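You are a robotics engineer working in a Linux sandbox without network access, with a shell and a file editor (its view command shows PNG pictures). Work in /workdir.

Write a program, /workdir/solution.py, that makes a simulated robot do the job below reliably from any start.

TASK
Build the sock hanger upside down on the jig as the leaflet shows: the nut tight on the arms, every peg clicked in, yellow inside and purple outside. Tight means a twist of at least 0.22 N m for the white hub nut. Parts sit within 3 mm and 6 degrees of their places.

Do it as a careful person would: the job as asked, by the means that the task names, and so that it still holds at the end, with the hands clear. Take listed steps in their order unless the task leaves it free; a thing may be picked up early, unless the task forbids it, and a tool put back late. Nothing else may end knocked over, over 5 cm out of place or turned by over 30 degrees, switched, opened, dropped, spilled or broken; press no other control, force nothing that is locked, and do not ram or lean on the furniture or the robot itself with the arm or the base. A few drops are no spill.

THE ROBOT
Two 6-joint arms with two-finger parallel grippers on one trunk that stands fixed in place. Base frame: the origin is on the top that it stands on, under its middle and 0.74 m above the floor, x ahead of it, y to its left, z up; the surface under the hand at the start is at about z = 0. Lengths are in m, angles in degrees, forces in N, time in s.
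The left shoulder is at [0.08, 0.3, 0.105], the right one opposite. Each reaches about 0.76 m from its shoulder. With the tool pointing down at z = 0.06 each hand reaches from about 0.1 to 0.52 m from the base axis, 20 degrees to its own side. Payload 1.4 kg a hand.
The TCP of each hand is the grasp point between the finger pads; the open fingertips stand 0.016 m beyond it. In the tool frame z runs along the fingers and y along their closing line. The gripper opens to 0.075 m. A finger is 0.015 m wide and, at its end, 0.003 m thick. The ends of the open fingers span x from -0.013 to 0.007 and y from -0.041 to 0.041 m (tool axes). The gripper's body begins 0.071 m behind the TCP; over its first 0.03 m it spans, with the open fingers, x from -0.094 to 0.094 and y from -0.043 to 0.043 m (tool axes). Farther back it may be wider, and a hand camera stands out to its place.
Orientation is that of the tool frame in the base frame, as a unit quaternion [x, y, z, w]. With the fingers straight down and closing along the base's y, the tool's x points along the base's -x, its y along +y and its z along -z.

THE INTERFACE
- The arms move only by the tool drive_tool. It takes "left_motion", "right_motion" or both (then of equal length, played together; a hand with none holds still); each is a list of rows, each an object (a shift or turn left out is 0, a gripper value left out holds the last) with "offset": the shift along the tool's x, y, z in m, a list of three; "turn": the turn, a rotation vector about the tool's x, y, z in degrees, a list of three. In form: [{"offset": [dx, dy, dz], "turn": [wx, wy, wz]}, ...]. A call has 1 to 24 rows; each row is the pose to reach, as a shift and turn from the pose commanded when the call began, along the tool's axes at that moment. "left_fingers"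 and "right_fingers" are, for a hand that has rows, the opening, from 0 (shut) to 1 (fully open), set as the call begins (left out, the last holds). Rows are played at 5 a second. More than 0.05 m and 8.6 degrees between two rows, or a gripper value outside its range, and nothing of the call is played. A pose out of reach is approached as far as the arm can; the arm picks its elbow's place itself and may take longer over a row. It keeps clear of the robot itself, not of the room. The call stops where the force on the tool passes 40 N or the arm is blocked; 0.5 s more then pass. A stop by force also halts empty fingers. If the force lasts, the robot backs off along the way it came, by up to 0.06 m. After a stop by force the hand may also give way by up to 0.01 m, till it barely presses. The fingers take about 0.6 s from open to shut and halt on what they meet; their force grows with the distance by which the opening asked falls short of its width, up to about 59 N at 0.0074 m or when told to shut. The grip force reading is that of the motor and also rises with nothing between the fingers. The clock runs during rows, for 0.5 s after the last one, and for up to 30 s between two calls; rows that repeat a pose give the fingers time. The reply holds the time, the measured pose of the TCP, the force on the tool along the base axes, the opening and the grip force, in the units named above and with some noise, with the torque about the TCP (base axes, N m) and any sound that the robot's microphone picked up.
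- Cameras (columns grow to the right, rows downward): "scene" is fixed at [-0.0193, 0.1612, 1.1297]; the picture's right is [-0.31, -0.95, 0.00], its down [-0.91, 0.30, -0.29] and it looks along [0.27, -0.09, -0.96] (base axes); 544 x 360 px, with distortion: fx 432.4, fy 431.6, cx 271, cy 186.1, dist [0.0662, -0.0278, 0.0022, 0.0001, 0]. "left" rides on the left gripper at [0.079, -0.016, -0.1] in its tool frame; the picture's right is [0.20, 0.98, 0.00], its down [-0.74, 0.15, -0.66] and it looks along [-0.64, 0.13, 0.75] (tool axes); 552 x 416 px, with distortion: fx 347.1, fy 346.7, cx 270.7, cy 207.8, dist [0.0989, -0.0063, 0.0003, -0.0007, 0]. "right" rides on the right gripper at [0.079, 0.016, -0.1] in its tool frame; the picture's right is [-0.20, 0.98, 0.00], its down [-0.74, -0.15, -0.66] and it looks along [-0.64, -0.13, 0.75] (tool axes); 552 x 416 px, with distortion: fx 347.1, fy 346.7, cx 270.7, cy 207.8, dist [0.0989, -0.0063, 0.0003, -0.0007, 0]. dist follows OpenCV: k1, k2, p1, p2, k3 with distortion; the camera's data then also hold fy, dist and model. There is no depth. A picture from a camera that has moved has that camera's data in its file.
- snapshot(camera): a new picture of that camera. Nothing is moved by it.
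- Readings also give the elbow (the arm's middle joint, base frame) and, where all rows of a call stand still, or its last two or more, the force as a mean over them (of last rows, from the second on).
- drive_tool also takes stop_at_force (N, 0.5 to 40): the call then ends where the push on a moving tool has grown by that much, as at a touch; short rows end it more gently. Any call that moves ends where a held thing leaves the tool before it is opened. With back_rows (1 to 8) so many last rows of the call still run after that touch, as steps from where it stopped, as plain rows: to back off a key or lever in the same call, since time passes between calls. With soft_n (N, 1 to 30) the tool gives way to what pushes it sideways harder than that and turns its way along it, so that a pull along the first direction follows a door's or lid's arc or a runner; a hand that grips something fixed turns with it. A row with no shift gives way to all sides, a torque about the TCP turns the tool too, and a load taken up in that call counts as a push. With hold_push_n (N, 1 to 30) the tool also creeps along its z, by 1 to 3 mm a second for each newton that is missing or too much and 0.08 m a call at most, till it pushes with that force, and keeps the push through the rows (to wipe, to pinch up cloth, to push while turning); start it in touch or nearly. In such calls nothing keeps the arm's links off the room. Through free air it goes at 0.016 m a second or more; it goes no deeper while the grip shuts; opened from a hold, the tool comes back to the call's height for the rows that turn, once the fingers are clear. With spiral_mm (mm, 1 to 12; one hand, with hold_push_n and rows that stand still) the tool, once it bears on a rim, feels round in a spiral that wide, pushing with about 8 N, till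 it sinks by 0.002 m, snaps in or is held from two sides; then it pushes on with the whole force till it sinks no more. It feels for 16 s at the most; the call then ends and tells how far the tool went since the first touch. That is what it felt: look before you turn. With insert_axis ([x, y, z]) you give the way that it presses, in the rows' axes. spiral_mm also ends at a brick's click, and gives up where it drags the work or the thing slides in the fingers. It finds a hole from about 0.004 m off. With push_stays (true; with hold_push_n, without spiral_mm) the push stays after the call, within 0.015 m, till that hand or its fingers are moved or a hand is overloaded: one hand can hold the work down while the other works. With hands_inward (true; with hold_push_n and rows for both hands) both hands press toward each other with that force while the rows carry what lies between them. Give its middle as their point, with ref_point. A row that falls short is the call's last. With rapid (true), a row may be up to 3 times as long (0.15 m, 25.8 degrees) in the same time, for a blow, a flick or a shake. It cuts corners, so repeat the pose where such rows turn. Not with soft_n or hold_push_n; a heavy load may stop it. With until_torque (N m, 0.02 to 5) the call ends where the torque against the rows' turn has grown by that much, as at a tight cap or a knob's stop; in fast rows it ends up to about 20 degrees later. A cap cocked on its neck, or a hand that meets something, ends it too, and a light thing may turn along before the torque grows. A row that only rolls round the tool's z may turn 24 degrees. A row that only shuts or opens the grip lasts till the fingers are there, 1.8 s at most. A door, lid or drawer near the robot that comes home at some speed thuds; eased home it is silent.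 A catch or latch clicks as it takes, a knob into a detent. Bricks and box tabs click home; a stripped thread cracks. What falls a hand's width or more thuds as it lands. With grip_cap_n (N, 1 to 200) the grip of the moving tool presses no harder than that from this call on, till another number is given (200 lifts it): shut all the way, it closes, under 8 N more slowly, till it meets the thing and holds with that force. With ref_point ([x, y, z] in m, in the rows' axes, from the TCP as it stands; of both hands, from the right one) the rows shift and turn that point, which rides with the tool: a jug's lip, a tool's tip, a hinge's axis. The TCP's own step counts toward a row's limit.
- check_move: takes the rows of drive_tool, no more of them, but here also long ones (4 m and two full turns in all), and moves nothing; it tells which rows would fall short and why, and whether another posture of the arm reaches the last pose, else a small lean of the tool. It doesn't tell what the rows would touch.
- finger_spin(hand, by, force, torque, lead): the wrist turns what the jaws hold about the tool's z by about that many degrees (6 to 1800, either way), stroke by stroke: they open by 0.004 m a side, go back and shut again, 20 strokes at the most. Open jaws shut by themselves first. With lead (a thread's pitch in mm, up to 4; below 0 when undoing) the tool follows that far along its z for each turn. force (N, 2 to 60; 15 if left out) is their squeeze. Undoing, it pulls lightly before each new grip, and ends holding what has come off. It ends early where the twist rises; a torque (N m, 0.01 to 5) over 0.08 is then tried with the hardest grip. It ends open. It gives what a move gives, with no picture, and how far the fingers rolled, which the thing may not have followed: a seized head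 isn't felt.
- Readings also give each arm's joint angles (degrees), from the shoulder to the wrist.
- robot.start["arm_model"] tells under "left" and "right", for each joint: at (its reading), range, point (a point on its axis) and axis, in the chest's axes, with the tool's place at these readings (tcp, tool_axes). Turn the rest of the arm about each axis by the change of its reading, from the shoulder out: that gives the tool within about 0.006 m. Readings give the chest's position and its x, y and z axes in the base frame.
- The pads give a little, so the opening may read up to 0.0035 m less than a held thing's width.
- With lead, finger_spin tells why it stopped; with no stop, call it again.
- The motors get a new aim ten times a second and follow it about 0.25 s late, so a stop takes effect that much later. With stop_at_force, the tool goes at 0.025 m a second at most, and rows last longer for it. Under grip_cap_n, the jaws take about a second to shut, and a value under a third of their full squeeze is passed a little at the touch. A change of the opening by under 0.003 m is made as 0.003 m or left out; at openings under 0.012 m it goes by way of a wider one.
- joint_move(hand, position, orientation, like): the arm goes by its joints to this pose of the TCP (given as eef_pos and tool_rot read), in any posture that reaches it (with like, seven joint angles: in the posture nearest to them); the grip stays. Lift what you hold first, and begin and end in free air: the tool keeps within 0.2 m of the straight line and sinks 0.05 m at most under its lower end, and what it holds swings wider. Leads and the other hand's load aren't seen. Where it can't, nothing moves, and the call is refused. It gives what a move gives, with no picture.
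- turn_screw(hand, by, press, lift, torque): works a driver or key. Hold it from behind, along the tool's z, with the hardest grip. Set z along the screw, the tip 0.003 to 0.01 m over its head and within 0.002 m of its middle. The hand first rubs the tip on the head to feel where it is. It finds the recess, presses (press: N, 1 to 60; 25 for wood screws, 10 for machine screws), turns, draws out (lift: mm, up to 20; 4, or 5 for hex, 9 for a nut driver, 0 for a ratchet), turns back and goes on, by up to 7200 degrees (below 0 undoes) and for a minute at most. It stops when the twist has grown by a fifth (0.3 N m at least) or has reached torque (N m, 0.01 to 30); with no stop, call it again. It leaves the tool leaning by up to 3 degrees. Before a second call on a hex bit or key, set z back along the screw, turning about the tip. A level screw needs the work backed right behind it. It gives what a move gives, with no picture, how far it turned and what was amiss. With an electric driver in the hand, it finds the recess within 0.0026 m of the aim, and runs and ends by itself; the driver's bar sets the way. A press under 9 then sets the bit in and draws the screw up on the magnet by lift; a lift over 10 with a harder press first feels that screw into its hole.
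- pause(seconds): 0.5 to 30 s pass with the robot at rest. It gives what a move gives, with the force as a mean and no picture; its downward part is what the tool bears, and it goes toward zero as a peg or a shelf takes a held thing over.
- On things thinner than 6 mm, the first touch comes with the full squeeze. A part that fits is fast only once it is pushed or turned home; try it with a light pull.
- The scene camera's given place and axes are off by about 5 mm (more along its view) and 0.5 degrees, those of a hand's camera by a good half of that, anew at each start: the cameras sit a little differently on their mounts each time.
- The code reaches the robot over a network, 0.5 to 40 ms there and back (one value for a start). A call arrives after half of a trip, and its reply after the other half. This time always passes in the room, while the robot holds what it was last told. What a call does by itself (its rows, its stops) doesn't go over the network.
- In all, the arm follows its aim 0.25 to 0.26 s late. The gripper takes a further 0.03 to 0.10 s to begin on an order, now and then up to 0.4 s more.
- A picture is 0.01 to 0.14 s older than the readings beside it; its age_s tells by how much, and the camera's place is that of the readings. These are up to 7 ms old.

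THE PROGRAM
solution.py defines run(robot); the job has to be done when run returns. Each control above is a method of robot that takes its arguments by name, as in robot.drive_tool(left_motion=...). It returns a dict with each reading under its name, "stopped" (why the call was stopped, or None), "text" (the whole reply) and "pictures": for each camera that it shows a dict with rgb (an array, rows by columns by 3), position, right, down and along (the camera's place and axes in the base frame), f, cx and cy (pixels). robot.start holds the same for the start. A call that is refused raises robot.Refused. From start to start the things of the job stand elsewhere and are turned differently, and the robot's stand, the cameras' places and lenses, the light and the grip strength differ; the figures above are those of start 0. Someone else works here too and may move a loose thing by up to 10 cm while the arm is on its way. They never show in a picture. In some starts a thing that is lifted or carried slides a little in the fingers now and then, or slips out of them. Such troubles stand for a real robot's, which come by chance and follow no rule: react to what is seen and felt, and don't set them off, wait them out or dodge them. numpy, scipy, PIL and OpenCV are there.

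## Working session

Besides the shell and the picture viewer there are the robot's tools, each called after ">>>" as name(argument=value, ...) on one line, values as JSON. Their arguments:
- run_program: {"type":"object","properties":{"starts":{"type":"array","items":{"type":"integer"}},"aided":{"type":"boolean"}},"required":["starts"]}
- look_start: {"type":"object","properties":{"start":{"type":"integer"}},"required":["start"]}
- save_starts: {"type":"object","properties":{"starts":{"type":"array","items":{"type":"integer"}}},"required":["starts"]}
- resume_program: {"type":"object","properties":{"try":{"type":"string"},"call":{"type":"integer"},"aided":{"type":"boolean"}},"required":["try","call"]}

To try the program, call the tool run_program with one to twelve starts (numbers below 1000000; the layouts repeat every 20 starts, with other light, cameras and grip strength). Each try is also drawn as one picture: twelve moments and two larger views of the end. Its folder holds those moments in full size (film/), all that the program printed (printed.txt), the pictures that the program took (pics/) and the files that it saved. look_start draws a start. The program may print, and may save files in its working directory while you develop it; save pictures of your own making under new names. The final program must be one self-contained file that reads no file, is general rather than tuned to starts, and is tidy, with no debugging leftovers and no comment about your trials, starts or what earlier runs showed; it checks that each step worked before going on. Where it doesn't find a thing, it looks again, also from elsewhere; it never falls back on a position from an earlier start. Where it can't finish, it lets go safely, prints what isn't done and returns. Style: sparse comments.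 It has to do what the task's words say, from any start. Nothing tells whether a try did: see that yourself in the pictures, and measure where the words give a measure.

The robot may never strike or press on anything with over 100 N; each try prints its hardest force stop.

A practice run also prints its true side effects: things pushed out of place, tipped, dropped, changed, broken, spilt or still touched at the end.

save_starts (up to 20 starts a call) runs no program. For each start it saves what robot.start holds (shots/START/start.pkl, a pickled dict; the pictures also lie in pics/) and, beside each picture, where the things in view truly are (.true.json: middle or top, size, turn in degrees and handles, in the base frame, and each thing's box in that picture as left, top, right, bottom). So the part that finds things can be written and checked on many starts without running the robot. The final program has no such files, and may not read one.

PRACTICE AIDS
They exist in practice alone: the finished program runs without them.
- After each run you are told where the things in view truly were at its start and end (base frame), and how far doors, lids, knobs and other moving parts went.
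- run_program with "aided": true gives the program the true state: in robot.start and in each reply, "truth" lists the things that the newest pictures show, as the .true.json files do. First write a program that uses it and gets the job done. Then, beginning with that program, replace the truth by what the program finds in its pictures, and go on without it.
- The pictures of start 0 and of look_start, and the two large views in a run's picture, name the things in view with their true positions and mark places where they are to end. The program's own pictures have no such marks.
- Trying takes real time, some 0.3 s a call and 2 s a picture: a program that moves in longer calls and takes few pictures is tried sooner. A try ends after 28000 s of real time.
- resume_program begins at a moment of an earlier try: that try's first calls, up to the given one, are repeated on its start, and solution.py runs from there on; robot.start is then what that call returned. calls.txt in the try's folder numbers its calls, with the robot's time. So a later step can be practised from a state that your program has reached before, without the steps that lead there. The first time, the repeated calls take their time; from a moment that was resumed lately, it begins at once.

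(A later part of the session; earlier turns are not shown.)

```bash
cd /workdir && cat src/task.py
```

```text
# ----------------------------------------------------------------- the job

GRIP_PLAY = spread(0.6, 0.3, 0.6, 0.5, 2, 0.5)
SEAT_PLAY = {HUB: spread(0.4, 0.4, 0.1, 0.2, 0.2, 1), ARM: spread(0.4, 0.4, 0.1, 0.4, 0.2, 1.5),
             NUT: spread(0.3, 0.3, 3, 1, 1, 1), PEG: spread(0.3, 0.3, 0.2, 1, 1, 3)}
RELEASE_PLAY = spread(0.7, 0.7, 1.2, 0.4, 1.5, 2)
SWING = spread(0.1, 0.1, 0, 0, 0, 1.2)
ENTERED = {HUB: 0.004, ARM: 0.0028, NUT: 0.007, PEG: 0.004}
PEG_IN_MOUTH = 0.0086
TAPS = [0 * UP] * 2 + [0.002 * direction(yaw) for yaw in (0, 180, 60, 240, 120, 300)]
DRAG_FORCE, CLICK_FORCES = 3, np.arange(3, 29, 1.5)
NUT_START, PITCH, NUT_GAPE = 0.027, 0.002, 0.046
TIGHT = 0.5  # N m as read, which includes up to 0.15 of joint friction
FULL_GRIP, LIGHT_GRIP = 200, 14
STRAIGHT = 1.1


class Builder:
    def __init__(self, robot):
        self.world = World(Belief())
        self.hands = left, right = [Hand(robot, self.world, side) for side in SIDE]
        left.other, right.other = right, left
        self.lookout = Lookout(self.world, self.hands)
        self.look, self.sight = self.lookout.look, self.lookout.sight
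        self.tight = False

    def approach(self, part, hand, grasp):
        """Bring the open fingers up to a part, and return the pose at which they are to shut."""
        planned = part.pose

        def tool(back):
            if not part.known or (np.array(gap(part.pose, planned)) > (0.008, 6)).any():
                raise Stale(f"the {part} lies otherwise than thought")
            return part.pose @ grasp.entry @ pose(None, (0, 0, -back))

        if not (part.parent or self.sight(part, [hand])):
            self.world.lose(part)
        hand.travel(tool(STANDOFF), grasp.opening)
        try:
            self.look(hand)
            hand.settle(tool(0.018), 0.0015)
            self.look(hand)
            return tool(0)
        except Setback:
            hand.back_off()
            raise

    def pick(self, part, hand, grasp):
        goal, rise = self.approach(part, hand, grasp), self.world.sunk(part) + HOVER
        try:
            hand.slide(goal, 0.005)
            hand.settle(goal, 0.002)
            if gap(hand.pose, goal)[0] > 0.005:
                raise Setback(f"the fingers did not get round the {part}")
            hand.set_fingers(grasp.width + 0.004)
            before = hand.pose
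            width = hand.set_fingers(0.0, rows=4, grip_cap_n=FULL_GRIP)
            note("gripped", part, width, grasp.width, gap(hand.pose, goal))  # DEV
            if not -0.004 < width - grasp.width < 0.002:
                raise Setback(f"the grip on the {part} failed")
        except Setback:
            hand.set_fingers(grasp.opening)
            part.unsettle(4)
            hand.back_off()
            raise
        self.world.former_places.append(part.centre)
        part.hand_to(hand)
        slip = part.local @ grasp.tool
        slip = pose(rotation(rotvec(slip[:3, :3]) * (0, 1, 0)), slip[:3, 3] * (1, 0, 1))
        part.local = slip @ inv(grasp.tool)
        dragged = np.r_[(inv(before) @ hand.pose)[:3, 3], 0, 0, 0]
        part.loosen(GRIP_PLAY + np.outer(dragged, dragged) / 2, hand.pose)
        if grasp.entry is not grasp.tool:
            part.put(hand.pose @ inv(grasp.tool), SLIP + 4 * GRIP_PLAY, hand.pose, hand)
        hand.load = part
        hand.slide(shifted(hand.pose, UP * rise), 0.005)
        self.look(hand)

    def drag(self, part, hand, start, shift):
        """Press on a part with the shut fingertips and draw it along the table."""
        planned = part.pose
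        hand.travel(shifted(start, 0.02 * UP), 0.0)
        self.look(hand)
        if not part.known or gap(part.pose, planned)[0] > 0.008:
            raise Stale(f"the {part} lies otherwise than thought")
        start = pose(start[:3, :3], apply(part.pose @ inv(planned), start[:3, 3]))
        hand.settle(shifted(start, 0.008 * UP), 0.0015)
        shares = np.r_[[0] * 5, np.arange(0, 1, 0.005 / np.linalg.norm(shift)), [1] * 5]
        forces = DRAG_FORCE * np.interp(range(len(shares)), np.r_[0, 4, -4, -1] % len(shares),
                                        (0, 1, 1, 0))
        try:
            hand.push([shifted(start, share * shift) for share in shares],
                      apply(hand.pose, (0, 0, 0.016)), forces)
        finally:
            part.lay(shifted(part.pose, (hand.pose - start)[:3, 3] * (1, 1, 0)), 10, 15)
            self.world.lose(part)
            hand.slide(shifted(hand.pose, 0.02 * UP))
        self.look(hand)

    def hover(self, part, hand, seat):
        """Hold the part over its seat, high enough for the camera to see how it lies in the hand."""
        room = Room(hand)
        tools = [shifted(seat.pose, UP * (seat.depth + HOVER * k)) @ inv(part.local)
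                 for k in range(1, 7)]
        hand.travel(min(tools, key=lambda T: (
            self.world.obscured(hand, T) + 3 * T[2, 3] + (room.pose_clearance(T) < 0.002))))
        self.watch(hand, seat)

    def insert(self, part, hand, seat):
        """Lower the part into its seat; where it lands on the rim, try again close by."""
        def tool(height):
            return shifted(seat.pose, aside + height * UP) @ inv(part.local)

        def miss():
            return part.pose[:3, 3] - seat.pose[:3, 3]

        presses = 3 * (part.kind is PEG and seat.final)
        for aside in TAPS @ about(UP, heading(hand.pose[:3, 0])).T:
            hand.slide(tool(seat.depth + 0.005), 0.005)
            self.watch(hand, seat)
            hand.settle(tool(seat.depth + 0.004), 0.0006 if seat.depth else 0.002)
            for aim in np.arange(miss()[2] - 0.015, -0.015, -0.015).clip(0):
                hand.slide(tool(aim), 0.003)
                if miss()[2] > aim + 0.005:
                    break
            if not seat.depth:
                return True
            hand.push(tool(max(miss()[2] - 0.005, 0)), part.pose[:3, 3],
                      [2.5] * (len(SHAKE) - 2) + [1, 1], shake=True)
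            self.watch(hand, seat)
            note("down", aside * 1000, miss() * 1000)  # DEV
            if presses and miss()[2] < PEG_IN_MOUTH and math.hypot(*miss()[:2]) < 0.004:
                if self.click(hand, shifted(tool(0), (miss() - aside) * (1, 1, 0))):
                    return True
                if not (presses := presses - 1):
                    break
            elif not presses and miss()[2] < ENTERED[part.kind]:
                return True
            hand.slide(shifted(hand.pose, UP * max(seat.depth + 0.004 - miss()[2], 0.003)), 0.005)
        return False

    def watch(self, hand, seat):
        """Look at a seat, bearing in mind that a mounted arm swings at a touch."""
        if seat.holder.kind is ARM:
            seat.holder.loosen(SWING)
        return self.look(hand)

    def click(self, hand, T):
        """Press the held peg ever harder until it snaps in."""
        point, snaps = hand.load.pose[:3, 3], hand.sounds.count("snap")
        with contextlib.suppress(Setback):
            for forces in CLICK_FORCES.reshape(-1, 3):
                hand.push(T, hand.load.pose[:3, 3], forces)
                if hand.sounds.count("snap") > snaps or hand.reply[f"{hand.side}_ft_force"][2] > 30:
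                    break
            hand.push(T, hand.load.pose[:3, 3], [forces[-1] + 1, *np.linspace(forces[-1] + 2, 1, 7), 1])
        note("click", forces[-1], hand.sounds.count("snap") - snaps, hand.load.pose[2, 3] - point[2])  # DEV
        return hand.sounds.count("snap") > snaps

    def set_down(self, part, hand, seat):
        grip = part.local
        self.hover(part, hand, seat)
        if (np.array(gap(part.local, grip)) > (0.004, 4)).any():
            raise Stale(f"the {part} has slid in the fingers")
        try:
            if not self.insert(part, hand, seat):
                raise Setback(f"the {part} does not go in")
        except Setback:
            if hand.load:
                part.loosen(SLIP / 4, hand.pose)
                rise = seat.depth + HOVER + seat.pose[2, 3] - part.pose[2, 3]
                hand.slide(shifted(hand.pose, UP * max(rise, 0.005)), 0.005)
            seat.holder.unsettle(1.0)
            hand.doubt(0.03)
            raise
        hand.load = None
        part.hand_to(seat.holder)
        if seat.depth:
            part.loosen(RELEASE_PLAY)
        else:
            part.lay(seat.pose, 4, 5)
        if part.kind is PEG and seat.depth:
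            self.seat(part, seat)
        hand.set_fingers(hand.posture.opening + LET_GO)
        hand.back_off()
        if not seat.steady:
            self.world.lose(part)
        view = self.watch(hand, seat)
        if seat.depth and part.kind is not PEG:
            self.confirm(part, seat, view)

    def seat(self, part, seat):
        part.put(seat.pose, SEAT_PLAY[part.kind], parent=seat.holder)
        part.seat = seat if seat.final else None

    def confirm(self, part, seat, view=None):
        """Count a part as mounted once it is seen to sit in its seat."""
        if not (view and part.seen_in is view or part.known and self.sight(part)):
            self.world.lose(part)
            raise Setback(f"the {part} is not in its place")
        shift, turn = gap(part.pose, seat.pose)[0], angle(part.pose[:3, 0], seat.pose[:3, 0])
        note("seated", part, (part.pose - seat.pose)[:3, 3] * 1000, turn)  # DEV
        if shift > ENTERED[part.kind] + 0.001 or turn > (2.5 if part.kind is ARM else 6):
            raise Setback(f"the {part} sits askew")
        self.seat(part, seat)

    def install(self, part, seats, shunned, failures):
        """Bring a part to one of the seats, putting it down on the way as often as needed."""
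        move = None
        for _ in range(10):
            self.lookout.search([part], 8)
            if not part.known:
                raise Setback(f"the {part} was not found")
            planner, last = Planner(self.hands, part, shunned), move
            stops = last.stops if last else []
            weary = planner.held and not last and failures % 2 == 0
            move = (weary and planner.rest_at(planner.rests()) or planner.roll_over()
                    or planner.best(seats, stops) or planner.held and planner.unload(stops))
            if not move:
                self.make_reachable(part, planner, failures > 1)
                continue
            note("move", part, move)  # DEV
            if planner.held and last and last.seat.final and not move.seat.final:
                shunned.append((last.hand, last.grasp))
            try:
                if planner.held:
                    self.set_down(part, move.hand, move.seat)
                else:
                    self.pick(part, move.hand, move.grasp)
            except Stale as stale:
                note("stale", stale)  # DEV
            except Setback:
                shunned.append((move.hand, move.grasp))
                raise
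            if part.seat:
                return
        raise Setback(f"the {part} does not stay as it is put")

    def make_reachable(self, part, planner, may_drag):
        """Drag a part that can't be gripped; before it comes to that, see how it really lies."""
        drag = may_drag and not part.parent and planner.drag()
        note("drag", drag and drag[2:])  # DEV
        if drag:
            with contextlib.suppress(Stale):
                self.drag(part, drag.hand, drag.start, drag.shift)
            return
        part.clearest = 0.0
        if not (planner.held or self.sight(part)):
            self.world.lose(part)
        raise Setback(f"the {part} can't be reached")

    def fill(self, parts, places):
        """Fill each place, a list of equally good seats, with one of the parts."""
        world = self.world
        shunned, failures = {part: [] for part in parts}, dict.fromkeys(parts, 0)
        while free := [part for part in parts if not part.seat]:
            empty = [place for place in places if not any(
                part.seat and gap(part.pose, place[0].pose)[0] < 0.01 for part in parts)]
            part, ready = free[0], [hand.load for hand in self.hands if hand.load]
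            try:
                if not ready:
                    self.lookout.search(free, 3 if any(part.known for part in free) else 12)
                    rank = {part: failures[part] // 2 - (world.support(part.centre) > 0.05)
                            for part in free if part.known}
                    ready = [part for part in rank if rank[part] == min(rank.values())]
                if not ready:
                    raise Setback(f"the {part} was not found")
                part, seats = next_pair(self.hands, ready, empty)
                self.install(part, seats, shunned[part], failures[part])
            except Setback as setback:
                note("setback", setback)  # DEV
                failures[part] += 1
                if failures[part] > 8:
                    raise

    def recheck(self, parts):
        """Look at the mounted parts once more; those that have left their seats count as loose."""
        for part in parts:
            seat, part.seat = part.seat, None
            part.loosen(RELEASE_PLAY)
            with contextlib.suppress(Setback):
                self.confirm(part, seat)
        return all(part.seat for part in parts)

    def nut_height(self):
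        return (inv(self.world.hub.pose) @ self.world.nut.pose)[2, 3]

    def about_stud(self, T, deg):
        """The pose T after it has been screwed down with the nut by so many degrees."""
        hub = self.world.hub.pose
        return shifted(spun(T, hub[:3, 2], -deg, hub[:3, 3]), -UP * PITCH * deg / 360)

    def swing(self, hand, start, first, last, push=0.0, **options):
        turns = np.linspace(first, last, int(abs(last - first) / 7) + 2)[1:]
        hand.push([self.about_stud(start, deg) for deg in turns], self.world.nut.centre,
                  [push] * len(turns), **options)

    def stroke_plan(self):
        """The hand, its grip on the nut and the sweep of the longest turning stroke."""
        world, options = self.world, []
        turns = np.arange(0, 720, 10)
        drop = self.nut_height() - ARM_HEIGHT / 1000
        for hand, lean in itertools.product(self.hands, range(-40, 41, 10)):
            room = Room(hand, [world.nut, world.hub])
            grasp = next(pinches((0, 0, 0), direction(90), -UP, [lean], 34.4, floor=8))
            grips = [flat(0, 0, 0, -deg) @ grasp.tool for deg in turns[:36]]
            fine = [all(hand.solve(U)[1] > 4 for U in (T, T @ flat(0, 0, -STANDOFF, 0)))
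                    and room.pose_clearance(shifted(T, -drop * UP), NUT_GAPE) > 0.002
                    for T in world.nut.pose @ grips] * 2
            for k, grip in enumerate(grips):
                sweep = min(10 * (fine[k:] + [False]).index(False) - 10, 165)
                options.append((sweep - 1.5 * abs(lean), hand, grip, sweep))
        _, hand, grip, sweep = max(options, key=lambda option: (option[3] > 20, option[0]))
        if sweep <= 20:
            raise Setback("the nut can't be reached for turning")
        return hand, grip, sweep

    def stroke(self, hand, start, sweep, firm):
        """Turn the nut until it resists; a firm stroke goes in small steps, up to the full torque."""
        hand.set_fingers(0.0, rows=4, grip_cap_n=FULL_GRIP if firm else LIGHT_GRIP)
        if not firm:
            with contextlib.suppress(Setback):
                self.swing(hand, start, 0, sweep, 1.0, until_torque=0.12)
                return False
            return True
        deg, torques = 0, [0.0]
        while deg < sweep and min(torques[-2:]) < TIGHT and torques[-1] < 1.4 * TIGHT:
            deg += np.interp(torques[-1], (0.2, TIGHT), (3, 1))
            hand.push(self.about_stud(start, deg), self.world.nut.centre, [1, 1])
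            torques.append(hand.reply[f"{hand.side}_moment"][2])
        note("torques", np.array(torques))  # DEV
        hand.push(self.about_stud(start, deg - torques[-1] * 6), self.world.nut.centre, [1, 1])
        return torques[-1] >= TIGHT

    def screw(self):
        """Run the nut down onto the arms and tighten it."""
        nut, firm = self.world.nut, False
        hand, grip, sweep = self.stroke_plan()
        hand.travel(nut.pose @ grip @ flat(0, 0, -STANDOFF, 0), NUT_GAPE)
        self.look(hand)
        for _ in range(8 + 3200 // sweep):
            start = nut.pose @ grip
            hand.slide(start, 0.005)
            hand.settle(start, 0.001)
            try:
                resisted = self.stroke(hand, start, sweep, firm)
            finally:
                hand.set_fingers(NUT_GAPE)
            self.swing(hand, start, wrap(heading(start[:3, 1]) - heading(hand.pose[:3, 1])), 0)
            hand.resync()
            nut.loosen(spread(0.1, 0.1, 1.5, 0.3, 0.3, 0))
            self.look(hand)
            note("stroke", sweep, firm, resisted, self.nut_height())  # DEV
            if firm and resisted:
                break
            firm = resisted
        else:
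            raise Setback("the nut does not come tight")
        hand.back_off()
        note("tight", self.nut_height())  # DEV
        if self.nut_height() > ARM_HEIGHT / 1000 + 0.002:
            raise Setback("the nut binds above the arms")
        self.tight = True

    def swung(self, arm):
        """Measure how many degrees a mounted arm stands off its line."""
        self.world.hub.loosen(SEAT_PLAY[HUB] / 10)
        arm.loosen(SWING)
        self.sight(arm)
        note("swung", wrap(heading(arm.local[:3, 0]), 60), wrap(heading(self.world.hub.local[:3, 0]), 60))  # DEV
        return abs(wrap(heading(arm.local[:3, 0]), 60))

    def straighten(self, peg):
        """Take an outer peg lightly and swing its arm into line."""
        arm = peg.parent
        place = Seat(arm.parent, arm.seat.local @ peg.seat.local, 0.0, True)
        move = Planner(self.hands, peg).plan([place])
        if move is None:
            raise Setback("a crooked arm can't be reached")
        hand, grasp = move.hand, move.grasp
        now = self.approach(peg, hand, grasp)
        goal = place.pose @ grasp.tool
        start = goal @ pose(None, (inv(goal) @ now)[:3, 3] * (1, 0.3, 1))
        try:
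            hand.slide(start, 0.005)
            hand.set_fingers(0.0, rows=4, grip_cap_n=LIGHT_GRIP)
            hand.slide(goal, 0.001)
        finally:
            hand.set_fingers(grasp.opening)
            hand.back_off()
        self.watch(hand, peg.seat)

    def align(self):
        for _ in range(3):
            crooked = False
            for peg in self.world.pegs[6:]:
                if self.swung(peg.parent) > STRAIGHT:
                    crooked = True
                    with contextlib.suppress(Setback):
                        self.straighten(peg)
            if not crooked:
                return

    def mount(self, parts, places):
        for _ in range(3):
            self.fill(parts, places)
            if self.recheck(parts):
                return
        self.fill(parts, places)

    def build(self):
        world = self.world
        self.lookout.survey()
        self.lookout.calibrate()
        # Tightening turns the hub to the end of its play, so it is set down halfway there.
        self.fill([world.hub], [[Seat(world.jig, flat(0, 0, JIG_TOP / 1000, yaw - 0.7), 0.058, True)
                                 for yaw in (0, 180)]])
        if not world.nut.seat:  # DEV
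          self.mount(world.arms, [
            [Seat(world.hub, flat(*direction(yaw) * PIN_RADIUS / 1000, yaw), 0.009, True)]
            for yaw in range(0, 360, 60)])
        self.fill([world.nut], [[Seat(world.hub, flat(0, 0, NUT_START, yaw), 0.014, True)
                                 for yaw in range(0, 360, 15)]])
        note("mark")  # DEV
        for attempt in itertools.count(1):
            try:
                if not self.tight:
                    self.screw()
                break
            except Setback as setback:
                note("setback", setback)  # DEV
                if attempt > 2:
                    raise
        for part in (world.hub, *world.arms):
            part.loosen(SEAT_PLAY[part.kind])
        for colour, x in PEG_HOLES.items():
            self.fill([peg for peg in world.pegs if peg.colour == colour], [
                [Seat(arm, flat(x / 1000, 0, ARM_HEIGHT / 1000, yaw), STEM / 1000, True)
                 for yaw in (0, 180)] for arm in world.arms])
        note("mark")  # DEV
        self.align()

    def withdraw(self):
        """Put down whatever is held and take the hands away."""
        for hand in self.hands * 3:
            with contextlib.suppress(Setback):
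                if hand.load and (move := Planner(self.hands, hand.load).unload()):
                    self.set_down(hand.load, hand, move.seat)
                hand.park()

    def undone(self):
        missing = [str(part) for part in self.world.parts if not part.seat]
        steps = [f"{missing.count(name)} x {name} not mounted" for name in dict.fromkeys(missing)]
        return steps + ["nut not tight"] * (not self.tight)


def run(robot):
    builder = Builder(robot)
    DEV["builder"] = builder  # DEV
    try:
        builder.build()
    except Setback as setback:
        print(f"Stopped: {setback}.")
    builder.withdraw()
    undone = builder.undone()
    print("Not done: " + ", ".join(undone) if undone else "The sock hanger is built.")
```

```bash
cd /workdir && cat src/plan.py
```

```text
# ---------------------------------------------------------------- planning

Grasp = namedtuple("Grasp", "tool width cost entry opening", defaults=(None, None))
Move = namedtuple("Move", "hand grasp seat cost stops")
Drag = namedtuple("Drag", "hand start shift cost")

PAD = np.array([-0.003, 0.0, 0.006])
GAPE, LET_GO, HOVER, NEARLY_SHUT = 0.014, 0.01, 0.012, 0.004
REGRASP_COST = 3.0


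class Seat(namedtuple("Seat", "holder local depth final steady", defaults=(False, True))):
    """A place for a part, in the axes of the thing that takes it, and how deep it goes in."""

    @property
    def pose(self):
        return self.holder.pose @ self.local


def pinches(point, closing, inward, leans, width, cost=0.0, floor=-100.0):
    """Grasps at a point (mm), leaning about the closing line, with the fingers above a floor."""
    for lean, flip in itertools.product(leans, (1, -1)):
        z = about(closing, lean) @ inward
        T = frame(z, flip * np.cross(closing, z), np.divide(point, 1000)) @ pose(None, -PAD)
        lowest = apply(T, FINGER_RINGS[:2].reshape(-1, 3) / 1000)[:, 2].min()
        yield Grasp(shifted(T, UP * max(floor / 1000 - lowest, 0)), width / 1000, cost)


def lying_pinches(rest, point, closing, leans, width, floor):
    """Grasps from above on a part that lies on its side."""
    point = 1000 * apply(rest, np.divide(point, 1000))
    for grasp in pinches(point, closing, -UP, leans, width, 1.0, floor):
        yield grasp._replace(tool=inv(rest) @ grasp.tool)


def hub_grasps():
    for yaw in range(0, 180, 15):
        yield from pinches((0, 0, 28), direction(yaw), -UP, range(-70, 71, 10), 15.5, floor=15)
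    for yaw in range(30, 360, 60):
        out = direction(yaw)
        yield from pinches(35 * out + 5.5 * UP, UP, -out, range(-45, 46, 15), 11.1, 0.3)
    for x in (-13, 0, 13):
        yield from pinches((x, 0, -13), direction(90), UP, range(-45, 46, 15), 12, 0.6)
    yield from pinches((14, 0, -42), direction(90), UP, range(-105, 106, 15), 5.5, 1.2)


def arm_grasps():
    leans = range(-50, 51, 10)
    for x in (40, 56, 76, 100):
        for grasp in pinches((x, 0, 0), direction(90), -UP, leans, 14, ((x - 48) / 40) ** 2, 2.5):
            yield grasp._replace(cost=grasp.cost + 0.6 * (grasp.tool[0, 0] > 0))
    for x in (0, 106):
        yield from pinches((x, 0, 0), direction(90), -UP, leans, 14, 2.0, 2.5)
    for x, roll in itertools.product((5, 56, 100), (90, 180, 270)):
        yield from lying_pinches(ARM.resting(roll, 0), (x, 0, 7.5), direction(90), leans, 14.5, 6)


def nut_grasps():
    for yaw in range(0, 180, 15):
        yield from pinches((0, 0, 0), direction(yaw), -UP, range(-70, 71, 10), 34.4, floor=6.5)
        yield from pinches((0, 0, 2), direction(yaw), UP, range(-90, 91, 15), 54, 1.0)


def peg_grasps():
    yield from pinches((0, 0, 36), direction(90), -UP, range(-60, 61, 10), 11.8, 0.2)
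    yield from pinches((0, 0, 34), direction(0), -UP, range(-60, 61, 10), 15.5)
    leans = (-44, -40, -34, -28, -15, 0, 15, 28, 34, 40, 44)
    for tilt, roll, width in ((90, 0, 15.5), (94, 90, 11.8), (90, 180, 15.5), (94, 270, 11.8)):
        yield from lying_pinches(PEG.resting(tilt, roll), (0, 0, 33), direction(0), leans, width, 2)


@functools.lru_cache(maxsize=None)
def grasps_of(kind):
    def fits(grasp):
        jaws = hand_shape("left", math.ceil(grasp.width * 500 + 1) * 2)
        return jaws.clearance(apply(inv(grasp.tool), kind.shape.probes), 0.01) > 0

    make = {HUB: hub_grasps, ARM: arm_grasps, NUT: nut_grasps, PEG: peg_grasps}[kind]
    return [grasp._replace(entry=grasp.tool, opening=grasp.width + GAPE)
            for grasp in make() if fits(grasp)]


def awkwardness(hand, poses, depths, tools):
    """Cost of every grasp at every pose, infinite where the arm can't come, lift and leave."""
    tools = np.asarray(poses)[:, None] @ np.asarray(tools)
    costs = np.full(tools.shape[:2], np.inf, np.float32)
    low = np.array([(0.099, 0, -0.084, 1), (-0.099, 0.047, -0.059, 1), (-0.099, -0.047, -0.059, 1)])
    likely = (tools[..., 2, 2] < -0.3) & ((tools[..., 2, :] @ low.T).min(-1) > 0.002)
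    tools, lifted, backed = tools[likely], tools[likely], tools[likely]
    lifted[:, 2, 3] += np.asarray(depths)[np.nonzero(likely)[0]] + HOVER
    backed[:, :3, 3] -= STANDOFF * tools[:, :3, 2]
    q, room = hand.solve(np.array([tools, lifted, backed]))
    room, lean = room.min(0), np.degrees(np.arccos(-tools[:, 2, 2].clip(-1, 1)))
    strain = (lean / 35) ** 2 + ((q[0, :, 4] - 90) / 45) ** 2 + (q[0, :, 5] / 200) ** 2
    costs[likely] = np.where(room > 4, strain + 6 / room.clip(1), np.inf)
    return costs


class Planner:
    """Chooses hand, grasp and seat for a part, by way of rests on the table where needed."""

    def __init__(self, hands, part, shunned=()):
        self.part, self.world, self.shunned = part, hands[0].world, shunned
        self.held = part.parent in hands
        self.hands = [part.parent, part.parent.other] if self.held else hands
        self.grasps = grasps_of(part.kind)
        if self.held:
            tool, width = inv(part.local), part.parent.posture.opening
            self.grasps = [Grasp(tool, width, 0.0, tool, width), *self.grasps]
        self.rooms = [Room(hand, [part]) for hand in self.hands]
        self.origin = Seat(part, np.eye(4), self.world.sunk(part), False)

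    def workable(self, room, seat, grasp):
        tool, opening = seat.pose @ grasp.tool, grasp.width + LET_GO
        if seat is self.origin:
            tool, opening = seat.pose @ grasp.entry, grasp.opening
        lifted = shifted(tool, UP * (seat.depth + HOVER))
        poses = [tool, lifted, *(shifted(tool, -d * tool[:3, 2]) for d in (STANDOFF / 2, STANDOFF))]
        margin = -0.001 if self.held and grasp is self.grasps[0] else 0.0015
        return all(room.pose_clearance(T, opening, False) > margin for T in poses)

    def skewed(self, count=8000):
        """Grasps that come at the part askew, so that it turns into line as the fingers shut."""
        T, rng, shape = self.part.pose, self.world.rng, self.part.kind.shape
        plain = [grasp for grasp in self.grasps if (T @ grasp.tool)[2, 2] < -0.4]
        plain = [plain[k] for k in rng.integers(len(plain), size=count)]
        skews = rng.uniform(-1, 1, (count, 7)) * rng.uniform(0.1, 1, (count, 1)) ** 0.5
        grasps = []
        for grasp, (yaw, sway, lean, x, y, z, gape) in zip(plain, skews):
            tool = grasp.tool @ spun(np.eye(4), (0, 1, 0), 6 * lean, PAD)
            entry, pivot = T @ tool, apply(T @ tool, (0, 0, 0.01))
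            entry = spun(entry, np.cross(entry[:3, 1], UP), 25 * sway, pivot)
            entry = spun(entry, UP, 50 * yaw, pivot)
            out = pose(None, (0.004 * x, 0, -0.005 * abs(z)))
            cost = grasp.cost / 2 + 2 + 2 * (yaw ** 2 + 2 * sway ** 2 + z ** 2)
            grasps.append(Grasp(tool @ out, grasp.width, cost,
                                inv(T) @ entry @ out @ flat(0, 0.008 * y, 0, 0),
                                min(grasp.opening + 0.03 * abs(yaw) + 0.006 * gape, 0.075)))
        found = []
        for hand, room in zip(self.hands, self.rooms):
            costs = awkwardness(hand, [T], [self.origin.depth], [g.entry for g in grasps])[0]
            costs += [grasp.cost for grasp in grasps]
            costs[~room.sift(T @ [g.entry for g in grasps], GAPE)] = np.inf
            usable = (grasps[k] for k in np.argsort(costs)[:min(np.isfinite(costs).sum(), 1500)]
                      if hand.shape(grasps[k].opening - 0.002).clearance(
                          apply(inv(grasps[k].entry), shape.probes), 0.01) > 0.002
                      and self.workable(room, self.origin, grasps[k]))
            found += itertools.islice(usable, 25)
        return found

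    def plan(self, seats):
        """The next move on the cheapest way to one of the final seats, or None."""
        seats = [self.origin, *seats]
        final = np.array([seat.final for seat in seats])
        poses, depths = [seat.pose for seat in seats], [seat.depth for seat in seats]
        tools, _, _, entries, _ = zip(*self.grasps)
        costs = np.array([np.vstack([awkwardness(hand, poses[:1], depths, entries),
                                     awkwardness(hand, poses[1:], depths[1:], tools)])
                          for hand in self.hands])
        costs[:, final] *= 1.5
        effort = np.array([[grasp.cost + 2 * sum(
            hand is other and gap(grasp.entry, bad.entry)[1] < 12 for other, bad in self.shunned)
            for grasp in self.grasps] for hand in self.hands], np.float32)[:, None]
        checked, anew = set(), effort.copy()
        if self.held:
            costs[:, 0], checked = np.inf, {(0, 0, 0)}
            costs[0, 0, 0], anew[..., 0] = 0, np.inf
        for _ in range(400):
            left = np.where(final, 0, np.inf).astype(np.float32)
            for _ in range(3):
                onward = (costs + left[:, None]).min(1, keepdims=True) + anew
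                left = np.minimum(left, (costs + onward).min((0, 2)) + REGRASP_COST)
                left[0] = np.inf
            totals = costs[:, :1] + effort + costs + left[:, None]
            h, s, g = np.unravel_index(totals.argmin(), totals.shape)
            if np.isinf(totals[h, s, g]):
                return None
            move = self.hands[h], self.grasps[g], seats[s], totals[h, s, g]
            touches = [(h, 0, g), (h, s, g)]
            while not final[s] and len(touches) < 10:
                totals, here = costs[:, s:s + 1] + anew + costs + left[:, None], s
                h, s, g = np.unravel_index(totals.argmin(), totals.shape)
                touches += [(h, here, g), (h, s, g)]
            if all(self._holds(touch, seats, costs, checked) for touch in touches):
                return Move(*move, [seats[s] for _, s, _ in touches[2::2]])
        return None

    def _holds(self, touch, seats, costs, checked):
        """Check a grasp for collisions; if it fails, weed out more of those at the same seat."""
        h, s, g = touch
        others = [k for k in np.argsort(costs[h, s]) if (h, s, k) not in checked]
        for k in [g, *others[:len(seats) // 100]]:
            if (h, s, k) not in checked and np.isfinite(costs[h, s, k]):
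                checked.add((h, s, k))
                if not self.workable(self.rooms[h], seats[s], self.grasps[k]):
                    costs[h, s, k] = np.inf
            if np.isfinite(costs[touch]):
                return True
        return False

    def rests(self, attitudes=None):
        """Free places where the part can be put down to be taken anew."""
        world, kind, room = self.world, self.part.kind, self.rooms[0]
        yaws = range(0, 360, 30)
        seats = [Seat(world.tray, flat(*np.divide(hole, 1000), yaw), STEM / 1000)
                 for hole in world.free_holes() if kind is PEG and not attitudes for yaw in yaws]
        radius = kind.shape.radius + 0.02
        column = Shape([lathe([(1000 * radius, 3), (1000 * radius, 100)], n=10)], step=2)
        feet = [hand.foot for hand in self.hands]
        tops = np.array([world.support(SPOTS + radius * direction(yaw)) for yaw in yaws])
        near = np.linalg.norm(SPOTS[:, None] - feet, axis=2).min(1) < 0.55
        level = (SPOTS + np.outer(tops[0], UP))[near & (tops.std(0) < 1e-6) & world.on_table(SPOTS)]
        spots = []
        for spot in world.rng.permutation(level):
            if (all(np.linalg.norm(spot - other) > 0.07 for other in spots)
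                    and room.clearance(column, pose(None, spot)) > 0):
                spots.append(spot)
        back = inv(world.jig.pose)
        return seats + [Seat(world.jig, back @ flat(*spot, yaw) @ rest, 0.0, steady=not attitudes)
                        for spot in spots for rest in attitudes or kind.steady
                        for yaw in (yaws[:1] if kind is NUT and rest[2, 2] > 0.9 else yaws)]

    def rest_at(self, seats):
        move = self.plan([seat._replace(final=True) for seat in seats])
        return move and move._replace(seat=move.seat._replace(final=False))

    def unload(self, stops=()):
        """A move that puts the held part down, if need be in a way that it can't stay in."""
        T = self.part.pose
        lowest = apply(T, self.part.kind.shape.corners)[:, 2].min()
        T = shifted(T, -np.append(self.part.centre[:2], lowest))
        return self.rest_at([*stops, *self.rests()]) or self.rest_at(self.rests([T]))

    def roll_over(self):
        """A move that stands an overturned arm on an edge, from which it tips towards upright."""
        if self.part.kind is not ARM or self.part.pose[2, 2] > 0.95:
            return None
        roll = 33 if self.part.pose[2, 2] > -0.3 else 123
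        move = self.rest_at(self.rests([shifted(ARM.resting(tilt, 0), 0.006 * UP)
                                        for tilt in (roll, -roll)]))
        return move and move._replace(
            seat=move.seat._replace(local=shifted(move.seat.local, -0.006 * UP)))

    def best(self, goals, stops=()):
        move = self.plan(goals)
        if move is None or move.cost > REGRASP_COST + 5:
            seats = [*goals, *stops, *self.rests()]
            move = self.plan(seats) or move
            if not self.held and (move is None or len(self.shunned) > 1):
                self.grasps = self.grasps + self.skewed()
                move = self.plan(seats) or move
        return move

    def presses(self, hand, count=8000):
        """Random tool poses with the shut fingertips on the part's top."""
        part, rng, shape = self.part, self.world.rng, self.part.kind.shape
        spots = []
        for x in np.arange(-0.05, 0.051, 0.01) * (part.kind is ARM):
            plumb = part.top + x * part.pose[:3, 0] - np.outer(np.arange(0, 0.05, 0.001), UP)
            spots.append(plumb[shape.distance(apply(inv(part.pose), plumb)).clip(0.0005).argmin()])
        yaw, tips = heading(part.centre - hand.foot), hand.shape(0).corners
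        tools = np.array([
            pose(about(direction(yaw + 90), -lean) @ about(direction(yaw), sway))
            @ downward((0, 0, 0), yaw + roll)
            for lean, sway, roll in rng.uniform((-45, -45, -125), (70, 45, 125), (count, 3))])
        tips = apply_each(tools, tips[tips[:, 2] > 0])
        lowest = np.exp((tips[..., 2:].min(1, keepdims=True) - tips[..., 2:]) / 0.0005)
        tools[:, :3, 3] = rng.choice(spots, count) - (tips * lowest).sum(1) / lowest.sum(1)
        return tools

    def drags(self, hand, room):
        """The straight strokes along which a hand that presses on the part can draw it."""
        part, presses = self.part, self.presses(hand)
        for rise in (0.0, 0.02):
            presses = presses[room.sift(flat(0, 0, rise, 0) @ presses, 0)]
        for yaw in range(0, 360, 15):
            starts, shifts = presses, [0.02 * UP, 0 * UP]
            for shift in np.outer(np.arange(0.015, 0.2, 0.015), direction(yaw)):
                starts = starts[room.sift(pose(None, shift) @ starts, 0)]
                shifts.append(shift)
                usable = (T for T in starts[np.argsort(starts[:, 2, 2])[:20]] if all(
                    room.pose_clearance(shifted(T, d), 0) > 0.003 for d in reversed(shifts)))
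                blocked = room.clearance(part.kind.shape, shifted(part.pose, shift + 0.004 * UP))
                if blocked < 0 or (start := next(usable, None)) is None:
                    break
                reach = np.linalg.norm(part.centre + shift - hand.foot)
                if self.world.on_table(part.centre + shift):
                    yield Drag(hand, start, shift, 40 * abs(reach - 0.35) + 3 / (len(shifts) - 2))

    def drag(self):
        """A stroke that draws a part which can't be gripped to a handier place, or None."""
        options = []
        for hand, room in zip(self.hands, self.rooms):
            for drag in self.drags(hand, room):
                seat = Seat(self.part, pose(None, drag.shift @ self.part.pose[:3, :3]), 0.0)
                costs = awkwardness(hand, [seat.pose], [0], [g.tool for g in self.grasps])[0]
                grips = sum(np.isfinite(costs[k]) and self.workable(room, seat, self.grasps[k])
                            for k in np.argsort(costs)[:12])
                options.append(drag._replace(cost=drag.cost - 3 * math.sqrt(grips)))
        return min(options, key=lambda drag: drag.cost, default=None)


def next_pair(hands, parts, places):
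    """Match parts to places, and return the match for the place that is hardest to reach."""
    world, grasps = hands[0].world, grasps_of(parts[0].kind)
    tools = [grasp.tool for grasp in grasps]
    picks = np.array([awkwardness(hand, [part.pose for part in parts],
                                  [world.sunk(part) for part in parts], tools) for hand in hands])
    picks += [grasp.cost for grasp in grasps]
    puts = np.array([[awkwardness(hand, [seat.pose for seat in place],
                                  [seat.depth for seat in place], tools).min(0)
                      for place in places] for hand in hands])
    hardness = puts.min((0, 2)).clip(0, 20)
    apart = picks.min((0, 2)).clip(0, 20)[:, None] + hardness + REGRASP_COST
    costs = np.minimum((picks[:, :, None] + puts[:, None]).min((0, 3)), apart)
    costs += 0.01 * np.outer(picks.min((0, 2)).clip(0, 20), hardness)
    p, s = max(zip(*linear_sum_assignment(costs)), key=lambda pair: hardness[pair[1]])
    return parts[p], places[s]
```

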